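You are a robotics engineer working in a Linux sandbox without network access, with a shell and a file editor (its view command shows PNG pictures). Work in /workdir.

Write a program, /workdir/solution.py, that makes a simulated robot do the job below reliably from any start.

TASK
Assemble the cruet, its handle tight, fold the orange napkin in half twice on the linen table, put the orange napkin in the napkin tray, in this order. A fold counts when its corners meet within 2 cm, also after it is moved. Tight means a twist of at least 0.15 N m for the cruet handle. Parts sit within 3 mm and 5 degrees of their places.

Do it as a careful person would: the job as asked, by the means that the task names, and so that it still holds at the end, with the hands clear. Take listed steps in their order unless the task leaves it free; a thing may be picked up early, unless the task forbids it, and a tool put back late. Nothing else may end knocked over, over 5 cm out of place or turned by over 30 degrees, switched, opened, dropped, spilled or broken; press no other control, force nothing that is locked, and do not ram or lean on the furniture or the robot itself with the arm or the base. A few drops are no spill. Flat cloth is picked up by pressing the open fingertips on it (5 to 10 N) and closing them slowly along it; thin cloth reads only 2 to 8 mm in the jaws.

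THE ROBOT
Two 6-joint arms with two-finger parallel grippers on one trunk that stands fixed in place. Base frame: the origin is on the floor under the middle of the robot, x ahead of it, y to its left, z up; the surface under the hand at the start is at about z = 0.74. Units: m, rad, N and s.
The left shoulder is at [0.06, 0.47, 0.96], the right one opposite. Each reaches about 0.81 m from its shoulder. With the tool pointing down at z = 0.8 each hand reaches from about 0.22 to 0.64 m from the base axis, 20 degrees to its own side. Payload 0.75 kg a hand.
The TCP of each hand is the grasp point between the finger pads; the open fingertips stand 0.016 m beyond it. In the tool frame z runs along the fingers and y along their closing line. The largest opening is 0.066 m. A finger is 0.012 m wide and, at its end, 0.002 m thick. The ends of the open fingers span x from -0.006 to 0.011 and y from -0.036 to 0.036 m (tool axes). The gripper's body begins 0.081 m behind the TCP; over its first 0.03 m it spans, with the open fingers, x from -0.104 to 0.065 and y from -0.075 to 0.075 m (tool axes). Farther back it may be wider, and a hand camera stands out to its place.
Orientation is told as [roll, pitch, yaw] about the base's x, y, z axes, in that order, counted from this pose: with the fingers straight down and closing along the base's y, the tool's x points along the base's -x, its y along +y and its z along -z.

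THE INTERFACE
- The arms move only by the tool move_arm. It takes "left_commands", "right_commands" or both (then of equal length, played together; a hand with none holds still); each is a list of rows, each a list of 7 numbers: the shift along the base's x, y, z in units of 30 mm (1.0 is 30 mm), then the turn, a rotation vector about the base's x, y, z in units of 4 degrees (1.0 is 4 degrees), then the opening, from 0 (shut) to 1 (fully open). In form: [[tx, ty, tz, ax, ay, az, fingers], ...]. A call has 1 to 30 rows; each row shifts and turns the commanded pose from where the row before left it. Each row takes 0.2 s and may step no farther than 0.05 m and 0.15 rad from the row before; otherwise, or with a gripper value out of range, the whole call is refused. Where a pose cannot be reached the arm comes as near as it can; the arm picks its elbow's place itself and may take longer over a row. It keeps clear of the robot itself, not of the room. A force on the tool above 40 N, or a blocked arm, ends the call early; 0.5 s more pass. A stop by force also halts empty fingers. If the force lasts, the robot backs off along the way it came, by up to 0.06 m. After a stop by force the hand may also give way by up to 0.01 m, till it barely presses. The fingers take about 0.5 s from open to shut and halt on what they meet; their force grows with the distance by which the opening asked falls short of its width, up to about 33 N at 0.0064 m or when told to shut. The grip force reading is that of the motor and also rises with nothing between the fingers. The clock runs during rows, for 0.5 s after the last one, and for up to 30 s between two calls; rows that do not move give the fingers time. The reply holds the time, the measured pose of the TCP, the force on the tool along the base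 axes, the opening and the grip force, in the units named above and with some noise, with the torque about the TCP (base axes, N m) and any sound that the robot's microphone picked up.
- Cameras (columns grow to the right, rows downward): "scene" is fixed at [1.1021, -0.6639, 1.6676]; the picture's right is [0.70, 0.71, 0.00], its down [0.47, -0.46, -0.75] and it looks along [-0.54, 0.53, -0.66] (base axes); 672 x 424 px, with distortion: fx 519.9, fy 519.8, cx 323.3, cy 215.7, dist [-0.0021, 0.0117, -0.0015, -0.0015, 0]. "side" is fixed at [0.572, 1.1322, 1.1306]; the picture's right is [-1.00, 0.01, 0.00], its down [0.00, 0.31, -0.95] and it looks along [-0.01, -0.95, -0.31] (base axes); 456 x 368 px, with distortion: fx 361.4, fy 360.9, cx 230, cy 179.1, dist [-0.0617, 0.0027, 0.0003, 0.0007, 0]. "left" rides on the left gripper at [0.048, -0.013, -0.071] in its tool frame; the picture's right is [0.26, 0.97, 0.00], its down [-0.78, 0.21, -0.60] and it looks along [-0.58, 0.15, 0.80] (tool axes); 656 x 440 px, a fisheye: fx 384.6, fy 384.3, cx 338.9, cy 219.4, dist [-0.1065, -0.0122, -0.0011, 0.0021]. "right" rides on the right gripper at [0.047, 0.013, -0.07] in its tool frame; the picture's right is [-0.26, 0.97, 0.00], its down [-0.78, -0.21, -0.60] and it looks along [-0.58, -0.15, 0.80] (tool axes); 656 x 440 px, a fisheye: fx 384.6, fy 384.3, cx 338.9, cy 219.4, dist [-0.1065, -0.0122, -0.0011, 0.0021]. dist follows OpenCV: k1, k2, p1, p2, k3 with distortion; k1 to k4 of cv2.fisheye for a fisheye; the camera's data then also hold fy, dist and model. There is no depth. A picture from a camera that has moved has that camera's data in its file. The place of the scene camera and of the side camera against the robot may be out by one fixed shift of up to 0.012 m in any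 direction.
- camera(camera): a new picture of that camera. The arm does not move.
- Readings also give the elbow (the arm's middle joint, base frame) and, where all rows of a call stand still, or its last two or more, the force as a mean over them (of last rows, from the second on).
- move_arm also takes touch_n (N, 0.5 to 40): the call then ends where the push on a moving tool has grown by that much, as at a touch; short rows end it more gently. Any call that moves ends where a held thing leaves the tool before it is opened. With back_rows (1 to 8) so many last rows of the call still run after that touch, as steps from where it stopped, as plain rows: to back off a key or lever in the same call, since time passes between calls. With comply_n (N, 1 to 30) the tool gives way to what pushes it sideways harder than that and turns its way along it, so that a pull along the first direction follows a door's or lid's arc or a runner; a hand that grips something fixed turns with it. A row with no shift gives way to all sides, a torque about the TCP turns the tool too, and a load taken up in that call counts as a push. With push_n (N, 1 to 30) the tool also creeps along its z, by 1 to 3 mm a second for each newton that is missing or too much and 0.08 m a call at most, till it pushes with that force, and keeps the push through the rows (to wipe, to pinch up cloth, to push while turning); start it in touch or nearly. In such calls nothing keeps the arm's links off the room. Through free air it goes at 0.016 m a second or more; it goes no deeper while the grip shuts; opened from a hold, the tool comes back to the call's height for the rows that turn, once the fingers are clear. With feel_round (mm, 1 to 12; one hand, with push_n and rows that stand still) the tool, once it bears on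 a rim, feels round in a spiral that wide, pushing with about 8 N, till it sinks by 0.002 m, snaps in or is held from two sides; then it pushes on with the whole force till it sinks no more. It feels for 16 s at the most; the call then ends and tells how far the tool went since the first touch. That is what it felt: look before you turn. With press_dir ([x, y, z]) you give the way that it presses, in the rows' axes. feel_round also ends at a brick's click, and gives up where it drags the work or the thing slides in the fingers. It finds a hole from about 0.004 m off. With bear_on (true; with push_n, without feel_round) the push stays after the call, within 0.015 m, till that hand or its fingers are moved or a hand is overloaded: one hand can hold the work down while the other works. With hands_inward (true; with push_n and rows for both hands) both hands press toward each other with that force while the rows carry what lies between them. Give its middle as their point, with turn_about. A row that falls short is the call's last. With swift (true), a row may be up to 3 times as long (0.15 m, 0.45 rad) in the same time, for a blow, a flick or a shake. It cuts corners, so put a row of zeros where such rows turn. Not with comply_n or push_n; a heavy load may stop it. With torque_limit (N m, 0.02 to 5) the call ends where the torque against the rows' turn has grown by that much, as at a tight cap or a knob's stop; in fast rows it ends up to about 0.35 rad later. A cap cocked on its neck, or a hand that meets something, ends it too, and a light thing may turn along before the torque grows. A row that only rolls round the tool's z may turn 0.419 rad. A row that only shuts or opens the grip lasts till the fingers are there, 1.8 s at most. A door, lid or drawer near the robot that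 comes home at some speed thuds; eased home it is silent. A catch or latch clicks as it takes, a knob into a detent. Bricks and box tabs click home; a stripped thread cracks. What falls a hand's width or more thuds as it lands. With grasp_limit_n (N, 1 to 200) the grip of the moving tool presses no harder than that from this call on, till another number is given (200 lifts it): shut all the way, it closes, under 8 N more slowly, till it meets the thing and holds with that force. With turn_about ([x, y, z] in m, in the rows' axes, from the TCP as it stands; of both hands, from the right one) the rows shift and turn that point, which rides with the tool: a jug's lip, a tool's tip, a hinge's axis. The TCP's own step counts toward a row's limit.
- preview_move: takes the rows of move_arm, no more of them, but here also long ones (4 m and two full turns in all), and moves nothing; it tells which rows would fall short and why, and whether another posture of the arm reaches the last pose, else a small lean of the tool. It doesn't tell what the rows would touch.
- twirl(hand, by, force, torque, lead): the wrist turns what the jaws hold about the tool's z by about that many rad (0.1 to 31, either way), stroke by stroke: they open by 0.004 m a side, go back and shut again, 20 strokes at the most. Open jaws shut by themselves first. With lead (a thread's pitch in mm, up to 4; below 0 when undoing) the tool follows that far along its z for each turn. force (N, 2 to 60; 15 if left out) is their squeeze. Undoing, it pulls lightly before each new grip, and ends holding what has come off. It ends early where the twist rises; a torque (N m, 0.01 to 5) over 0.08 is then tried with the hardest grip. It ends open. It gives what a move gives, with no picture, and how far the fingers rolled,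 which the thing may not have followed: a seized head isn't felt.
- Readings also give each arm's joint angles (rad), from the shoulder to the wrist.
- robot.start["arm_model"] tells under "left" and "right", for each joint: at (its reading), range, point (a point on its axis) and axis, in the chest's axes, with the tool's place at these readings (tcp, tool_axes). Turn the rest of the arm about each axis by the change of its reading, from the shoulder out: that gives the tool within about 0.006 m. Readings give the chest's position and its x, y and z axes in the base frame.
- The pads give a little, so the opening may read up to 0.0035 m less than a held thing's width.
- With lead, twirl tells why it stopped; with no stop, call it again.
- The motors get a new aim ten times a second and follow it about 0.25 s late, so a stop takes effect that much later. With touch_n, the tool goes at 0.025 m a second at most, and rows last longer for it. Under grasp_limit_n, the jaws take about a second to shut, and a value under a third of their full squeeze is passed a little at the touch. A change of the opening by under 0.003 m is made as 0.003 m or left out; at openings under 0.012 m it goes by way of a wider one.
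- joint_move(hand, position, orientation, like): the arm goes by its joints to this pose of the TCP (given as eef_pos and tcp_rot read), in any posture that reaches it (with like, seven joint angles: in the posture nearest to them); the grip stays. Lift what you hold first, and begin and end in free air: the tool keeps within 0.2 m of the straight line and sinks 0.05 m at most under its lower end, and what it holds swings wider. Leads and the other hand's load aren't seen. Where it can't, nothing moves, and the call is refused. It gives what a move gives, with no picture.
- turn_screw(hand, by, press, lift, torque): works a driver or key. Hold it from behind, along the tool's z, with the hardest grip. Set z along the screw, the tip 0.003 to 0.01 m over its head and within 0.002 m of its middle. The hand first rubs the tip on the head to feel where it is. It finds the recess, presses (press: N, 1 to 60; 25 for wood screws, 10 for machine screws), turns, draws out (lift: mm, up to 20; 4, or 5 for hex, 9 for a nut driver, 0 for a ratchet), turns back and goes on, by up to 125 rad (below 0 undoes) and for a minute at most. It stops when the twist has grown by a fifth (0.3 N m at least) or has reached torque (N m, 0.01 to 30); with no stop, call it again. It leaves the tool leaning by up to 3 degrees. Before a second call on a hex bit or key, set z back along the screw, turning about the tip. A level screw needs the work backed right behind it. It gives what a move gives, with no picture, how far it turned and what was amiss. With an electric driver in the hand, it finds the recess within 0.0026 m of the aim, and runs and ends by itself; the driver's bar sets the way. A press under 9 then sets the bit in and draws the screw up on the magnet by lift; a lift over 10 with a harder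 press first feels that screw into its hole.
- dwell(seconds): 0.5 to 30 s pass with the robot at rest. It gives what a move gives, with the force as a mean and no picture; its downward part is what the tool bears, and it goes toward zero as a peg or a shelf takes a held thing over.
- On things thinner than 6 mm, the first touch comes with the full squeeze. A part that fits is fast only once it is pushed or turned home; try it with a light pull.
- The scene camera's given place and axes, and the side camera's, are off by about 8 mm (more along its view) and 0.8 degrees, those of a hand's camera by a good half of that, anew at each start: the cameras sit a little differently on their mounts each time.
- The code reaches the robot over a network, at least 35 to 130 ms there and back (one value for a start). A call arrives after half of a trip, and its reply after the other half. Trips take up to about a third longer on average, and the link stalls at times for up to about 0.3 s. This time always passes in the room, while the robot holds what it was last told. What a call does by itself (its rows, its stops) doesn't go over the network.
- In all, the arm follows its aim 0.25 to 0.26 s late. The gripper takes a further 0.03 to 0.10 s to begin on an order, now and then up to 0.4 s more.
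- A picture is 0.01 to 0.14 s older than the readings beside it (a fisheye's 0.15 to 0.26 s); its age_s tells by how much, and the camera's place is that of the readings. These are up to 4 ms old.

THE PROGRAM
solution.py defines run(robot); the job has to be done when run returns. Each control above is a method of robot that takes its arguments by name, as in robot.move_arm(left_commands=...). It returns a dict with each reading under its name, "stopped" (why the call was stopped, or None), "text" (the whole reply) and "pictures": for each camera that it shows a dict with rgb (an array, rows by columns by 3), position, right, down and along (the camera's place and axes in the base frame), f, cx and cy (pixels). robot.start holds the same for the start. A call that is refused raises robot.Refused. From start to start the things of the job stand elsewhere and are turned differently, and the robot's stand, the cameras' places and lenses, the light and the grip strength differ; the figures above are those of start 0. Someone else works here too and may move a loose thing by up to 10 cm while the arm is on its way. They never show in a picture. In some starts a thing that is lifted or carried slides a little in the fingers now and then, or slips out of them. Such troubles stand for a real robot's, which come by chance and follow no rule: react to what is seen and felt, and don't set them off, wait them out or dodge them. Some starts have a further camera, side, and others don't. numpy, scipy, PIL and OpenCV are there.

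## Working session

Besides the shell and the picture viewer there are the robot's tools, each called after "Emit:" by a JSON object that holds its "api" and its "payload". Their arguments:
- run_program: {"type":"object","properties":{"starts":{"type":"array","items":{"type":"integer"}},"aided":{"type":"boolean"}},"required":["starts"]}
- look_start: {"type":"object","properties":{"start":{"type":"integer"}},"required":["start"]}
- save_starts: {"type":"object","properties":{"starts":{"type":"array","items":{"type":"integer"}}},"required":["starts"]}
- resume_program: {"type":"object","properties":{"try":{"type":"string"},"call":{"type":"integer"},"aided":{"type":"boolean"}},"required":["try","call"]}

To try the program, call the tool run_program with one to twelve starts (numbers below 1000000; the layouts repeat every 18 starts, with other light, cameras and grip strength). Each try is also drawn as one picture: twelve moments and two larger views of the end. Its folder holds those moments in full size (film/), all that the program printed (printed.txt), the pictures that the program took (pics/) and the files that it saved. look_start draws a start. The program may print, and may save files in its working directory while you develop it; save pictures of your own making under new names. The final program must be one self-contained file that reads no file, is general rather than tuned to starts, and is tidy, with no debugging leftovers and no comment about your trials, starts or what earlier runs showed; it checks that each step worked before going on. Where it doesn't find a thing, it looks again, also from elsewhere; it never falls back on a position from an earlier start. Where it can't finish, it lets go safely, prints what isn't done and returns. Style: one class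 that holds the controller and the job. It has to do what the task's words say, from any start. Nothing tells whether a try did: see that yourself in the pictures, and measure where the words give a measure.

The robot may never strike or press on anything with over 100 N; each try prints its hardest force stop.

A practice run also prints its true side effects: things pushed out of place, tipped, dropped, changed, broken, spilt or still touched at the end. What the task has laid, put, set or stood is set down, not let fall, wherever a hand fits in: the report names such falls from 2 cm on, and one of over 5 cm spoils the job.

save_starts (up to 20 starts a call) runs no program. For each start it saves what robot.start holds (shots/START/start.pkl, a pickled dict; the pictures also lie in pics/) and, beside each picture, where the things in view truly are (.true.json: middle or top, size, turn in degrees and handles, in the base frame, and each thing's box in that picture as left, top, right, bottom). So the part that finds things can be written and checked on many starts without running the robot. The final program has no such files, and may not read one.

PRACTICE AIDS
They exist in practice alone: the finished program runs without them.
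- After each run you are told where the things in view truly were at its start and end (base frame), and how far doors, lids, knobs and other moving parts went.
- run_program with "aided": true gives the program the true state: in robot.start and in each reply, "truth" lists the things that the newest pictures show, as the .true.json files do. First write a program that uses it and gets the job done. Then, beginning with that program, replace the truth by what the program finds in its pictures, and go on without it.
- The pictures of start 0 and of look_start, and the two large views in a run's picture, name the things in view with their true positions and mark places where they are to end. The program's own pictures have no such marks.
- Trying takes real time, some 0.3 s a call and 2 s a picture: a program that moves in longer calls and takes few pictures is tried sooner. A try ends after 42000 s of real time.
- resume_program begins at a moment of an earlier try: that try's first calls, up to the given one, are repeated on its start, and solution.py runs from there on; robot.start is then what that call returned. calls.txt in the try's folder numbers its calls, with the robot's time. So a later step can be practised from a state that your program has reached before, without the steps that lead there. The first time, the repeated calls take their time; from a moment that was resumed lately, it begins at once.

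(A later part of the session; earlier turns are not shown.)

View /workdir/tmp/m.png

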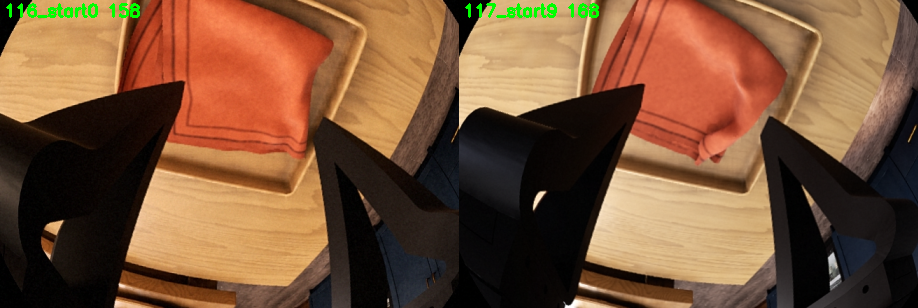

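```bash
cd /workdir && cat src/10_head.py
```

```text
< truncated lines 88-90 >
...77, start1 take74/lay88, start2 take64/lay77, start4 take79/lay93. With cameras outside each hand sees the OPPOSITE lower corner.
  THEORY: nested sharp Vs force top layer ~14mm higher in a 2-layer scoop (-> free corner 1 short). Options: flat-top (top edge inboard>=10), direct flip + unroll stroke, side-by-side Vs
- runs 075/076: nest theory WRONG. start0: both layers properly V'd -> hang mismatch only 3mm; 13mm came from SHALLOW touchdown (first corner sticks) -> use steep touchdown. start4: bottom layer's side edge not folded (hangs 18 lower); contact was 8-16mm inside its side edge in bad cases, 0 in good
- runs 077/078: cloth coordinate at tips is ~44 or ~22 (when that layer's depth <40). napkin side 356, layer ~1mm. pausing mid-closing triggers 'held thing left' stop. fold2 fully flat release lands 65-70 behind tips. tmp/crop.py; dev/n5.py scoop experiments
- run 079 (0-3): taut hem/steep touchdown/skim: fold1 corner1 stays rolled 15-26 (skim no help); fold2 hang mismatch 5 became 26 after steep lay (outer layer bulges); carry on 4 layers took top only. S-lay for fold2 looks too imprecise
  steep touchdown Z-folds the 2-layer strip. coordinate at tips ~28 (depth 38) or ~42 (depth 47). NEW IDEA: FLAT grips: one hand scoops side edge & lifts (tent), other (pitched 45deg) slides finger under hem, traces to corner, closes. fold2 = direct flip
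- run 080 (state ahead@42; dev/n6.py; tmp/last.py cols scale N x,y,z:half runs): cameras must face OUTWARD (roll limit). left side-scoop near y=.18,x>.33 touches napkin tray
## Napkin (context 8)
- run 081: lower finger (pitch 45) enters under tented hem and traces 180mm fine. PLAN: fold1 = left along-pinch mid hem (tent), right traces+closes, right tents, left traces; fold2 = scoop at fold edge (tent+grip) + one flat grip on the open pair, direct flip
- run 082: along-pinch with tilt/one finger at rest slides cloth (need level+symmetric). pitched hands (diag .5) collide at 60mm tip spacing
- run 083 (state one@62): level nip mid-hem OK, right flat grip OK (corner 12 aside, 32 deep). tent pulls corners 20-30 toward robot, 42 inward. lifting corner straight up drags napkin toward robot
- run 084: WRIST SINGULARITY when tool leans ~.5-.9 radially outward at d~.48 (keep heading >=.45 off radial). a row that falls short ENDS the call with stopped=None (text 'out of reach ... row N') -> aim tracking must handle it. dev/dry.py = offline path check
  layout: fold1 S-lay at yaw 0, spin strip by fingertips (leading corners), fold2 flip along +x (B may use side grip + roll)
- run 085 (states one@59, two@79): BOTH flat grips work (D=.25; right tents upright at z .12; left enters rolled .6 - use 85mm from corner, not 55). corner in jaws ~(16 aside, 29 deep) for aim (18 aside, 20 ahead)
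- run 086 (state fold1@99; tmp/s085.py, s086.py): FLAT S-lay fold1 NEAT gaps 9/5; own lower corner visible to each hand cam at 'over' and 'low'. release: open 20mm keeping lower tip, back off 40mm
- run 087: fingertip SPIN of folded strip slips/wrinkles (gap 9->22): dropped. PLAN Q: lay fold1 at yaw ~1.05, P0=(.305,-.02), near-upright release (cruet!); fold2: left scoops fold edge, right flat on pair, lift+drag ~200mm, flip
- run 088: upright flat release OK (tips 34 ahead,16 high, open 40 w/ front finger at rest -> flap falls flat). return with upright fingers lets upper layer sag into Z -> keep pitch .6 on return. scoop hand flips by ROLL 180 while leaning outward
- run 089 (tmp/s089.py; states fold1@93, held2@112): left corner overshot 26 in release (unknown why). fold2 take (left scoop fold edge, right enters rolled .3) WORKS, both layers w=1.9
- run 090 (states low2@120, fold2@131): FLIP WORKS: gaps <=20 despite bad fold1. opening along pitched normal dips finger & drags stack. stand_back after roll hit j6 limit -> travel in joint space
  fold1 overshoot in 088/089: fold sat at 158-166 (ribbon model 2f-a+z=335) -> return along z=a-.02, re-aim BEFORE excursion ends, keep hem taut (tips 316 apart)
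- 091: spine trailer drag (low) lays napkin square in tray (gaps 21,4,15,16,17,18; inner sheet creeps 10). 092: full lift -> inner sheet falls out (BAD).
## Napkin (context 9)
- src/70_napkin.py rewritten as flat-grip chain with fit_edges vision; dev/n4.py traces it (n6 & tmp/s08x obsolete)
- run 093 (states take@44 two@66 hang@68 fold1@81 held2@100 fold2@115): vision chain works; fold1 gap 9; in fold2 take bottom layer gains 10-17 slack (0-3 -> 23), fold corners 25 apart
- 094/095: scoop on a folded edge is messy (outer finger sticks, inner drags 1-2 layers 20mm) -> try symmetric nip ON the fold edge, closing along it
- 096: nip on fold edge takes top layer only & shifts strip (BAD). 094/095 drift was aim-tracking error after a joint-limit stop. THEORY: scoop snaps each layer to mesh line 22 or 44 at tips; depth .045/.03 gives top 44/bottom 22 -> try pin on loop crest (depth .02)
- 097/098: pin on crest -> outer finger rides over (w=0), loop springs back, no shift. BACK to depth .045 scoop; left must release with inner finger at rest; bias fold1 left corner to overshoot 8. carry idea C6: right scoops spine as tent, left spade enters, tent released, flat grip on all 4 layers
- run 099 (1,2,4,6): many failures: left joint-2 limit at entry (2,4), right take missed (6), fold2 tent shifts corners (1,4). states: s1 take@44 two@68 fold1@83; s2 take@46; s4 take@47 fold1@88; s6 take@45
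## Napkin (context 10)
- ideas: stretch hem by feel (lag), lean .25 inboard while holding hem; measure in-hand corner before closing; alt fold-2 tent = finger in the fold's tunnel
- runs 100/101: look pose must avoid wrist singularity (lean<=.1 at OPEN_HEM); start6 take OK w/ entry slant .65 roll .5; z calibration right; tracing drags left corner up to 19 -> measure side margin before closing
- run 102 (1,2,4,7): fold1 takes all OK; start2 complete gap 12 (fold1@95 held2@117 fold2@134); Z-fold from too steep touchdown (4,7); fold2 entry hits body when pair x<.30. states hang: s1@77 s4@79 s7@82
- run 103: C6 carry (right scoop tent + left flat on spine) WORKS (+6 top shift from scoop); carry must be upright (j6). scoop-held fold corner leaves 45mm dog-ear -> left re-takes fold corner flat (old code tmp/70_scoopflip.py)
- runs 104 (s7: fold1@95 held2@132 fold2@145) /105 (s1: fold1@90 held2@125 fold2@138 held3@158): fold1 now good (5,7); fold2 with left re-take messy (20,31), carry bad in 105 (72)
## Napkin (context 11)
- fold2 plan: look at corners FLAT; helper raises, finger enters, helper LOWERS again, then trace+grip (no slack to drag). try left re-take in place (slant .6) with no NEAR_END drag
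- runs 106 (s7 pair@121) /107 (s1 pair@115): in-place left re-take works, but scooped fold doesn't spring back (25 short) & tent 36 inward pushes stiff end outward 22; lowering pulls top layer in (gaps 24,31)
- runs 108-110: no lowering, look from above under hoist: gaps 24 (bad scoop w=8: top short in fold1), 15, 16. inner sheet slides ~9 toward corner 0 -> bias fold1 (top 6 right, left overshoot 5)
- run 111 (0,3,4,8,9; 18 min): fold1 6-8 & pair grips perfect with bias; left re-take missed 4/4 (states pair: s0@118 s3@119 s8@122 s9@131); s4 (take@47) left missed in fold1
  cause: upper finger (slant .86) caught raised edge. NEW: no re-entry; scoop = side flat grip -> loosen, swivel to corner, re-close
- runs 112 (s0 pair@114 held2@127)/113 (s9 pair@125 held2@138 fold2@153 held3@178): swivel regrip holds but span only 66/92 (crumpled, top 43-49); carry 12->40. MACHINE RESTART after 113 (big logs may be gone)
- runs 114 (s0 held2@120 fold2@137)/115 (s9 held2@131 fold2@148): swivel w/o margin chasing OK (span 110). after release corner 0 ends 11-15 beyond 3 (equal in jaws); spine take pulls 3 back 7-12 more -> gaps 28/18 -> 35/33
  theory: flap hinges at mesh line 44 (slack layer lands +11). NEW carry: left scoops middle of LEFT (fold-1) edge, pure drag +y (old spine carry in tmp/70_v115.py)
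"""Assemble the cruet, fold the orange napkin twice and lay it in the napkin tray."""
import re
from types import SimpleNamespace as Record

import cv2
import numpy as np
from scipy.optimize import least_squares
from scipy.spatial.transform import Rotation

HANDS = ("left", "right")
UP = np.array([0.0, 0.0, 1.0])
UPRIGHT = np.eye(3)
FINGERS_DOWN = np.diag([-1.0, 1.0, -1.0])
JOINTS = [0, 1, 3, 4, 5, 6]           # the readings that belong to real joints
OPENING = 0.066
TIP = 0.016                           # fingertips beyond the TCP
TIPS = np.array([0.0033, 0, TIP])     # their middle, in the tool frame
TABLE_Z = 0.74
TRAY_Z = TABLE_Z + 0.004              # floor of the cruet tray
CLOTH_Z = TABLE_Z + 0.001
SIDE = {"left": 1, "right": -1}

# A joint rests off its aim by its sag and its friction; both grow with gravity's lever (m).
SAG = np.array([0.0, 0.026, 0.018, 0.063, 0.040, 0.0])
FRICTION = np.array([0.0045, 0.001, 0.0, 0.0033, 0.0024, 0.0057])
FRICTION_BY_LEVER = np.array([0.0, 0.0154, 0.028, 0.058, 0.018, 0.0])

# How far an arm may be from its model (joints, shift, base tilt, turn of its camera), and the scene camera.
ARM_DOUBT = np.r_[np.radians([1.2, 0.5, 0.5, 3, 3, 3]), [0.004] * 3, np.radians([0.3, 0.3, 0.4, 0.4, 0.4])]
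SCENE_DOUBT = np.r_[[0.01] * 3, [0.012] * 3]

# How far a thing's place (3) and turn (3) may be from where it is expected.
ROUGH = [0.02, 0.02, 0.01, 0.06, 0.06, 0.2]
STANDING = [0.01, 0.01, 0.0015, 0.002, 0.002, 0.1]
GRIPPED = [0.005, 0.001, 0.005, 0.004, 0.04, 0.001]

# Merits of a match between a shape and a picture.
LIKELY, SURE = 0.45, 0.6
NO_MATCH = Record(merit=0.0)

# Straight edges of a finger's silhouette and two convex blocks that cover it:
# tool frame, y counted outward from the pad.
FINGER_EDGES = np.array([[(15.48, 17.39, -20), (8.2, 1.69, 16)],
                         [(7.5, 0.07, 15.86), (-1, 0.07, 15.86)],
                         [(-1.62, 0.07, 15.86), (-15.74, 3.94, -25)]]) / 1000
FINGER_BLOCKS = np.array([
    [(8.5, 0, 16), (-2, 0, 16), (8.5, 2, 16), (-2, 2, 16),
     (20, 5, -42), (20, 28, -42), (-22, 5, -42), (-22, 28, -42)],
    [(-22, 5, -42), (-22, 30, -42), (28, 6, -45), (28, 32, -45),
     (28, 7, -64), (28, 32, -64), (-32, 8, -70), (-32, 45, -70)]]) / 1000


def turned_shape(solids, circles, rims=()):
    """A thing made of upright tubes (x, y, inner r, outer r, z0, z1) with circular edges (x, y, r, z)."""
    return Record(solids=np.array(solids) / 1000, circles=np.array([*rims, *circles]) / 1000, rims=len(rims))


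def pot_shape(r):
    return turned_shape([(0, 0, 0, r, 0, 46), (0, 0, 0, 0.8 * r, 52, 58)],
                        [(0, 0, 0.8 * r, 58), (0, 0, 0.8 * r, 52), (0, 0, r, 46), (0, 0, r, 1.3)])


# grip_z: height of the fingertips on the part; seat: its place on the stand (m).
PARTS = {
    "column": Record(shape=turned_shape([(0, 0, 0, 10.3, 0, 55)], [(0, 0, 10.3, 55), (0, 0, 3.1, 55), (0, 0, 10.3, 0)]),
                     radius=0.0103, height=0.055, grip_z=0.02, seat=np.array([0, 0, 0.012]), colour="brown"),
    "handle": Record(shape=turned_shape([(0, 0, 0, 12.5, 20, 35.7), (0, 0, 0, 11, 0, 10.5), (0, 0, 0, 9, 36, 39)],
                                        [(0, 0, 12.5, 35.7), (0, 0, 12.5, 20), (0, 0, 11, 10.5), (0, 0, 11, 0)]),
                     radius=0.0125, height=0.041, grip_z=0.007, seat=np.array([0, 0, 0.067]), colour="gold"),
    "mustard": Record(shape=pot_shape(23.9), radius=0.024, height=0.062, grip_z=0.02,
                      seat=np.array([-0.0333, -0.0333, 0.012]), colour="gold"),
    "oregano": Record(shape=pot_shape(18.4), radius=0.0185, height=0.062, grip_z=0.02,
                      seat=np.array([-0.0333, 0.0333, 0.012]), colour="green"),
    "pepper": Record(shape=pot_shape(20.9), radius=0.021, height=0.062, grip_z=0.02,
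                     seat=np.array([0.0333, 0.0333, 0.012]), colour="black"),
    "salt": Record(shape=pot_shape(16), radius=0.016, height=0.062, grip_z=0.02,
                   seat=np.array([0.0333, -0.0333, 0.012]), colour="white"),
}
POTS = ("mustard", "oregano", "pepper", "salt")
RINGS = [(*PARTS[name].seat[:2] * 1000, PARTS[name].radius * 1000 + 4) for name in POTS]
RING_Z = 0.024
ROD_Z = 0.078
THREAD_Z = 0.070
CLEAR_Z = TRAY_Z + ROD_Z + 0.013      # above all of the cruet but its fitted handle
STAND_RADIUS = 0.0764
STROKE = 4.4                          # of the wrist when it screws the handle on
TIGHT = 0.25                          # twist to reach, with a margin for the noise of its reading
STAND = turned_shape(
    [(0, 0, 0, 76.4, 9, 12), (0, 0, 0, 2.8, 12, 76)] + [(x, y, r - 3.5, r, 12, 24) for x, y, r in RINGS],
    [(0, 0, 76.4, 12.3)] + [(x, y, r - inset, z) for x, y, r in RINGS for inset, z in ((3.5, 24), (0, 12.3), (3.5, 12))],
    [(x, y, r, 24) for x, y, r in RINGS])
BRASS = np.array([0.3, 0.7, -0.8])    # colour weights under which a ring's rim stands out

HALF = 0.177                          # of the napkin's side
RIM, RIM_Z = 0.23, TABLE_Z + 0.03     # the napkin tray's rim

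# Where the arms reach well: the middle of the open napkin's near hem and of the folded one's, each facing
# into the cloth, and the point to which the strip's end is drawn before it is turned over.
OPEN_HEM = Record(origin=np.array([0.352, -0.01, CLOTH_Z]), yaw=0.0)
FOLDED_HEM = Record(origin=np.array([0.452, -0.1, CLOTH_Z]), yaw=0.94)
FAR_END = Record(origin=np.array([0.495, -0.045, CLOTH_Z]), yaw=-0.3)
RAISED_CORNER = np.array([0.395, -0.115, TABLE_Z + 0.16])
STRIP = 0.168
CREEP = (-0.003, -0.006, 0.025)


def under(slant, roll, gap=0.0, opening=0.06, height=0.003, grip=(0.025, 0.024), lean=0.0, pitch=0.78, spin=0.0):
    """A way to slip the lower finger under a raised hem.

    slant, roll: of the hand as it enters; gap: how far from the raised point; height: of the lower finger's tip;
    grip: how far from the corner's two edges; lean: of the hand as it looks; pitch, spin: of the tool."""
    return Record(**locals())


UNDER_PLEAT = under(0.25, 0.5, gap=0.03, opening=0.055)
UNDER_CORNER = under(0.3, 0.6, gap=0.078, opening=OPENING, height=0.005)
UNDER_FOLD = under(0.5, 0.4, gap=0.03, grip=(0.022, 0.024), lean=0.4)
BESIDE_FOLD = under(np.pi / 2, 0.0, grip=(0.02, 0.04), pitch=0.72, spin=np.pi)
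UNDER_PAIR = under(0.7, 0.0, grip=(0.016, 0.038), lean=0.35, pitch=0.72, spin=np.pi)

# Paths of the fingertips (ahead, height, pitch and the left hand's roll), with a look before each new leg.
LAYING = (((0.01, 0.32), (0.065, 0.285), (0.16, 0.19, 0.1)),
          ((0.175, 0.128, 0.2), (0.125, 0.09, 0.5), (0.065, 0.035, 0.4, 0.2)),
          ((0.029, 0.012, 0.15, 0.1),))
FLIPPING = (((-0.225, 0.15, -0.1),),
            ((-0.16, 0.14, -0.4), (-0.088, 0.085, -0.5), (-0.065, 0.05, -0.5)),
            ((-0.052, 0.026, -0.4), (-0.039, 0.02, -0.35)))
CARRYING = ((-0.17, 0.075), (-0.06, 0.07), (0.01, 0.045), (0.052, 0.016))


class Unfinished(Exception):
    """A step that could not be done."""


class Missed(Unfinished):
    """A try at the napkin that failed and may be made again."""
```

```bash
cd /workdir && cat src/70_napkin.py
```

```text
    # ---- Taking hold of cloth ----

    def press(self, hand, pose):
        """Go down from a pose until the fingertips press with about 7 N; returns the place that they are kept from."""
        self.settle(hand, pose, TIPS, 0.0015)
        level, depth = self.tips(hand)[2], 0.012
        for _ in range(4):
            self.lower(hand, depth, step=0.004)
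            level -= depth
            depth = 0.0045 - (self.tips(hand)[2] - level)
            if depth < 0.0008:
                break
        return at_height(self.tips(hand), level)

    def outward(self, hand, place):
        return bearing(heading(place - self.arms[hand].true.points[0]))

    def pinch(self, hand, poses, openings, give=0.0):
        """Press the fingertips down from the first pose and shut them slowly, along the others."""
        (place, tool), self.arms[hand].opening = poses[0], openings[0]
        self.move(*[{hand: (place + rise * UP, tool)} for rise in (0.06, 0.005)], step=0.02)
        shift = self.press(hand, poses[0]) - place - tool @ TIPS + give - 0.003 * self.outward(hand, place)
        self.follow({hand: [(place + shift, tool) for place, tool in poses]}, rest=5, openings=openings)
        self.check_hold([hand])

    def nip(self, hand, spot, yaw):
        """Pinch up a pleat that runs along yaw."""
        self.pinch(hand, [self.tips_at(hand, spot + 0.009 * UP, pointing_down(yaw))] * 7, np.linspace(0.044, 0, 7))

    def scoop(self, hand, spot, yaw, slope=0.0):
        """Take up an edge on the left of yaw: one finger rests on a spot while the other sweeps the edge up to it."""
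        openings = np.linspace(0.062, 0, 9)
        poses = [self.tips_at(hand, off(Record(origin=spot, yaw=yaw), 0, opening / 2, 0.01),
                              turn(-tilt * bearing(yaw)) @ pointing_down(yaw))
                 for opening, tilt in zip(openings, slope + np.linspace(0.01, 0.05, 9))]
        self.pinch(hand, poses, openings, 0.003 * bearing(yaw - np.pi / 2))

    def spade_pose(self, hand, corner, style, ahead, aside, height=0.004, roll=0.0):
        """The pose with the fingers slanting one above the other, the lower one's tip ahead and inboard of a corner."""
        side = SIDE[hand]
        tool = pitched(hand, corner.yaw - side * (style.slant + 0.8 * roll), style.pitch, 0.0, style.spin - side * roll)
        return off(corner, ahead, -side * aside, height) + (style.opening / 2 + 0.002) * upper_side(tool) - tool @ TIPS, tool

    def slip_under(self, hand, corner, style, entry):
        """Slip the lower finger under a raised edge, so far from its corner, and slide it to where it is to grip."""
        self.arms[hand].opening = style.opening
        goals = [{hand: self.spade_pose(hand, corner, style, *point)} for point in (
            (-0.02, entry - 0.008, 0.035, style.roll), (-0.022, entry, style.height, style.roll),
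            (0.018, entry, style.height, style.roll), (0.018, max(entry - 0.04, style.grip[1]), 0.004, style.roll / 3), style.grip)]
        self.move(*goals[:2])
        self.move(*goals[2:], step=0.01)

    def grip_corner(self, hand, corner, style):
        """Shift along the edge that lies on the lower finger until its corner is seen where it should be, and grip."""
        (ahead, aside), outward, side = style.grip, np.arange(0, 0.045, 0.001), SIDE[hand]
        for attempt in range(4):
            line = np.array([[off(corner, ahead + 0.01, side * (out - aside), 0.007) for out in outward]])
            margin = outward[cloth_votes(self.look(hand), line)[0] > 0].max(initial=0)
            if abs(margin - aside) < 0.0055 or attempt == 3:
                break
            corner.origin = off(corner, 0, side * (margin - aside))
            self.move({hand: self.spade_pose(hand, corner, style, ahead, aside)}, step=0.005)
        self.grips[hand] = Record(margin=margin, spin=style.spin)
        return self.shut_on_lower_finger(hand, corner, style)

    def shut_on_lower_finger(self, hand, corner, style):
        (place, tool), openings = self.spade_pose(hand, corner, style, *style.grip), np.linspace(style.opening, 0, 7)
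        self.follow({hand: [(place + (opening - openings[0]) / 2 * upper_side(tool), tool) for opening in openings]},
                    rest=5, openings=openings)
        self.check_hold([hand])

    def hover(self, hand, corner, style, height):
        spot = off(corner, 0, SIDE[hand] * (height - 0.05), height)
        self.move({hand: self.holding(hand, spot, pitched(hand, corner.yaw, 0.15, style.lean, style.spin))}, step=0.035)

    def find_corner(self, hand, corner, style):
        """The place of a corner, seen from close above."""
        side, self.arms[hand].opening = SIDE[hand], OPENING
        self.hover(hand, corner, style, 0.06)
        seen = fit_edges([self.look(hand)], corner, [(0.06, 0), (0, 0), (0, -0.04 * side)][::side], 0.05, 0.5)
        if not seen:
            raise Missed("a corner of the napkin is not where it should be")
        return seen.origin

    def take_corner(self, hand, corner, raised, style):
        """Grip a corner flat, by way of a raised point of its hem."""
        place = self.find_corner(hand, corner, style)
        corner = Record(origin=place, yaw=heading(raised - place) + SIDE[hand] * np.pi / 2)
        self.slip_under(hand, corner, style, norm((raised - place)[:2]) - style.gap)
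        self.grip_corner(hand, corner, style)
        return corner

    def holding(self, hand, spot, tool):
        """The pose with the fingertips at a spot, leaning away from the shoulder as far as it takes to reach."""
        axis = np.cross(self.outward(hand, spot), UP)
        poses = [(spot - leaning @ TIPS, leaning) for leaning in (turn(lean * axis) @ tool for lean in np.arange(0, 1.1, 0.03))]
        return next((pose for pose in poses if self.reaches(hand, pose)), poses[-1])

    def check_hold(self, hands):
        if not all(0.0011 < self.width(hand) < 0.014 for hand in hands):
            raise Missed("the napkin is not in the fingers")

    def drop_flaps(self, poses, way, width):
        """Open the hands with the fingers on the cloth's side at rest, so that the held corners fall flat that way."""
        openings = np.linspace(0, width, 5)
        paths = {}
        for hand, (place, tool) in poses.items():
            aside = at_height(tool[:, 1] * np.sign(tool[:, 1] @ way), abs(tool[2, 1]))
            paths[hand] = [self.holding(hand, place + tool @ TIPS + opening / 2 * aside, tool) for opening in openings]
        self.follow(paths, rest=3, openings=openings)
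        self.lift_off(poses, 0.01 * way)

    def lift_off(self, hands, shift=0.0):
        self.move(*[{hand: self.holding(hand, self.tips(hand) + shift + rise * UP, self.pose(hand)[1]) for hand in hands}
                    for rise in (0.005, 0.08)], step=0.015)

    def let_go(self, hands):
        self.set_opening(hands, 0.06)
        self.lift_off(hands)

    # ---- Folding the napkin ----

    def slide_napkin(self, hem):
        """Slide the open napkin under the fingertips until its near hem lies where both hands can slip under it."""
        def at(hand, frame, height):
            spot = off(frame, 0.21, 0.12 * SIDE[hand], height)
            return self.tips_at(hand, spot, pointing_down(heading(self.outward(hand, spot))))

        self.set_opening(HANDS, 0.015, rows=1)
        self.move(*[{hand: at(hand, hem, height) for hand in HANDS} for height in (0.1, 0.02)])
        shift, spin = OPEN_HEM.origin - hem.origin, OPEN_HEM.yaw - hem.yaw
        frames = [Record(origin=hem.origin + t * shift, yaw=hem.yaw + t * spin) for t in np.linspace(0, 1, 20)]
        levels = {hand: self.press(hand, at(hand, hem, 0.01))[2] - TABLE_Z for hand in HANDS}
        self.follow({hand: [at(hand, frame, levels[hand]) for frame in frames] for hand in HANDS})
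        self.lift_off(HANDS)

    def take_hem(self, hem):
        """Take the near hem by its corners: each hand in turn raises it for the other."""
        self.nip("left", off(hem, 0.012), hem.yaw)
        tool = turn(-0.65 * bearing(hem.yaw)) @ pointing_down(hem.yaw - 0.25)
        self.move({"left": self.holding("left", off(hem, 0.02, 0, 0.06), tool)}, step=0.015)
        corner = Record(origin=off(hem, -0.015, -0.135), yaw=hem.yaw - 0.1)
        self.take_corner("right", corner, off(hem, 0.008), UNDER_PLEAT)
        self.let_go(["left"])
        corner = Record(origin=off(hem, -0.02, 0.13), yaw=hem.yaw + 0.1)
        self.hover("left", corner, UNDER_CORNER, 0.1)
        self.move({"right": self.holding("right", RAISED_CORNER, pitched("right", 0.3, -0.1, 0.3))})
        self.take_corner("left", corner, RAISED_CORNER - [0.022, 0, 0], UNDER_CORNER)

    def hem_poses(self, hem, ahead, height, pitch=0.0, lean=0.28):
        """Poses that hold the hem by its corners, ahead of the line on which it is to lie."""
        shift = self.grips["right"].margin - self.grips["left"].margin
        return {hand: self.holding(hand, off(hem, ahead, (shift + SIDE[hand] * self.span) / 2, height),
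                                   pitched(hand, hem.yaw, pitch, lean, grip.spin)) for hand, grip in self.grips.items()}

    def lower_hem(self, hem):
        """The hem that lies on the table under the hands."""
        views = [self.look(camera) for camera in ("scene", *HANDS)]
        return fit_edges(views, hem, [(0.05, HALF), (0, HALF), (0, -HALF), (0.05, -HALF)], 0.06, 0.15) or hem

    def stretch(self, hem, length, *point):
        """Part the hands until the edge between them holds them back."""
        for self.span in length - sum(grip.margin for grip in self.grips.values()) + np.arange(-0.012, 0.05, 0.007):
            self.move(self.hem_poses(hem, *point), step=0.018, rest=2)
            lag = self.span - norm(self.tips("left") - self.tips("right"))
            if lag > 0.005:
                break
        self.span -= lag - 0.002
        self.check_hold(HANDS)

    def hang(self):
        """Lift the napkin over the place where it is to lie."""
        self.stretch(OPEN_HEM, 2 * HALF, 0.05, 0.13)
        self.move(self.hem_poses(OPEN_HEM, 0.09, 0.35), self.hem_poses(FOLDED_HEM, 0, 0.35), step=0.02, rest=10)

    def lay_folded(self):
        """Lay the lower half of the hanging napkin down and bring the upper half back over it."""
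        hem = FOLDED_HEM
        for index, leg in enumerate(LAYING):
            hem = self.lower_hem(hem) if index else hem
            aim = Record(origin=off(hem, *CREEP[:2]), yaw=hem.yaw + CREEP[2])
            self.move(*[self.hem_poses(aim, *point) for point in leg], step=0.012)
        self.drop_flaps(self.hem_poses(aim, *LAYING[-1][-1]), -bearing(hem.yaw), 0.04)

    def take_pair(self, fold, pair):
        """The left hand scoops up the fold and raises the strip's end for the right to grip its two open corners."""
        fold.origin = self.find_corner("left", fold, UNDER_PAIR)
        self.scoop("left", off(fold, 0.017, -0.048), fold.yaw)
        top = off(fold, 0.023, -0.07, 0.06)
        self.move({"left": self.holding("left", top, turn(-0.55 * bearing(fold.yaw)) @ pointing_down(fold.yaw))}, step=0.015)
        pair.origin = self.take_corner("right", pair, top - 0.02 * bearing(fold.yaw), UNDER_FOLD).origin

    def take_fold(self, fold, pair):
        """The left hand opens under the fold that it holds and swings round to grip its corner flat."""
        fold = Record(origin=off(pair, 0.003, STRIP), yaw=pair.yaw)
        place, tool = self.spade_pose("left", fold, BESIDE_FOLD, *BESIDE_FOLD.grip, 0.008)
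        openings = np.linspace(0, BESIDE_FOLD.opening, 5)
        poses = [(place + (opening - openings[-1]) / 2 * upper_side(tool), tool) for opening in openings]
        self.move({"right": self.holding("right", off(pair, 0.024, 0.024, 0.02), pitched("right", pair.yaw, 0.5, 0.55)),
                   "left": poses[0]}, step=0.01)
        self.follow({"left": poses}, rest=3, openings=openings)
        self.move({"left": self.spade_pose("left", fold, UNDER_PAIR, *UNDER_PAIR.grip)}, step=0.008)
        self.grips["left"] = Record(margin=0.024, spin=UNDER_PAIR.spin)
        self.shut_on_lower_finger("left", fold, UNDER_PAIR)

    def far_end(self, end, radius):
        """The strip's end that lies on the table, found by its two free corners."""
        half = STRIP / 2
        views, pair = [self.look(camera) for camera in ("scene", *HANDS)], Record(origin=off(end, 0, -half), yaw=end.yaw)
        pair = fit_edges(views, pair, [(-0.08, 0), (0, 0), (0, 0.16)], radius, 4 * radius) or pair
        return Record(origin=off(pair, -0.002, half), yaw=pair.yaw + 0.04)

    def flip_end(self):
        """Draw the strip within reach by its near end and turn that end over onto the far one."""
        end = FAR_END
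        self.stretch(end, STRIP, -0.17, 0.09, 0.2, 0.42)
        for leg, radius in zip(FLIPPING, (0.0, 0.07, 0.03)):
            end = self.far_end(end, radius) if radius else end
            self.move(*[self.hem_poses(end, *point, 0.42) for point in leg], step=0.012)
        self.drop_flaps(self.hem_poses(end, *FLIPPING[-1][-1], 0.42), bearing(end.yaw), 0.04)

    def near_hem(self):
        napkin = self.find_napkin()
        return Record(origin=napkin.corners[:2].mean(0), yaw=heading(napkin.corners[0] - napkin.corners[1]) - np.pi / 2)

    def first_fold(self):
        hem = self.near_hem()
        if norm(hem.origin - OPEN_HEM.origin) > 0.015 or abs(hem.yaw) > 0.05:
            self.slide_napkin(hem)
            hem = self.near_hem()
        self.take_hem(hem)
        self.hang()
        self.lay_folded()

    def second_fold(self):
        strip = self.find_napkin(FOLDED_HEM.yaw - np.pi / 2)
        fold, pair = [Record(origin=corner, yaw=strip.yaw) for corner in strip.corners[:2]]
        self.take_pair(fold, pair)
        self.take_fold(fold, pair)
        self.flip_end()

    # ---- Putting the napkin away ----

    def carry(self, square, tray):
        """Draw the folded napkin over the tray's rim by its closed edge and lay it down on the floor of the tray."""
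        def at(spot, yaw):
            return {"left": self.holding("left", spot, turn(-0.3 * bearing(yaw)) @ pointing_down(yaw))}

        edge = Record(origin=square.corners[[0, 3]].mean(0), yaw=square.yaw)
        self.scoop("left", off(edge, 0, -0.05), edge.yaw, 0.03)
        path = [at(off(tray, ahead, 0, height), tray.yaw - np.pi / 2) for ahead, height in CARRYING]
        self.move(at(off(edge, 0, -0.03, 0.05), edge.yaw), *path, step=0.012)
        self.drop_flaps(path[-1], bearing(tray.yaw), 0.05)

    def put_away(self):
        tray = self.find_tray()
        self.carry(self.find_napkin(FAR_END.yaw), tray)
```

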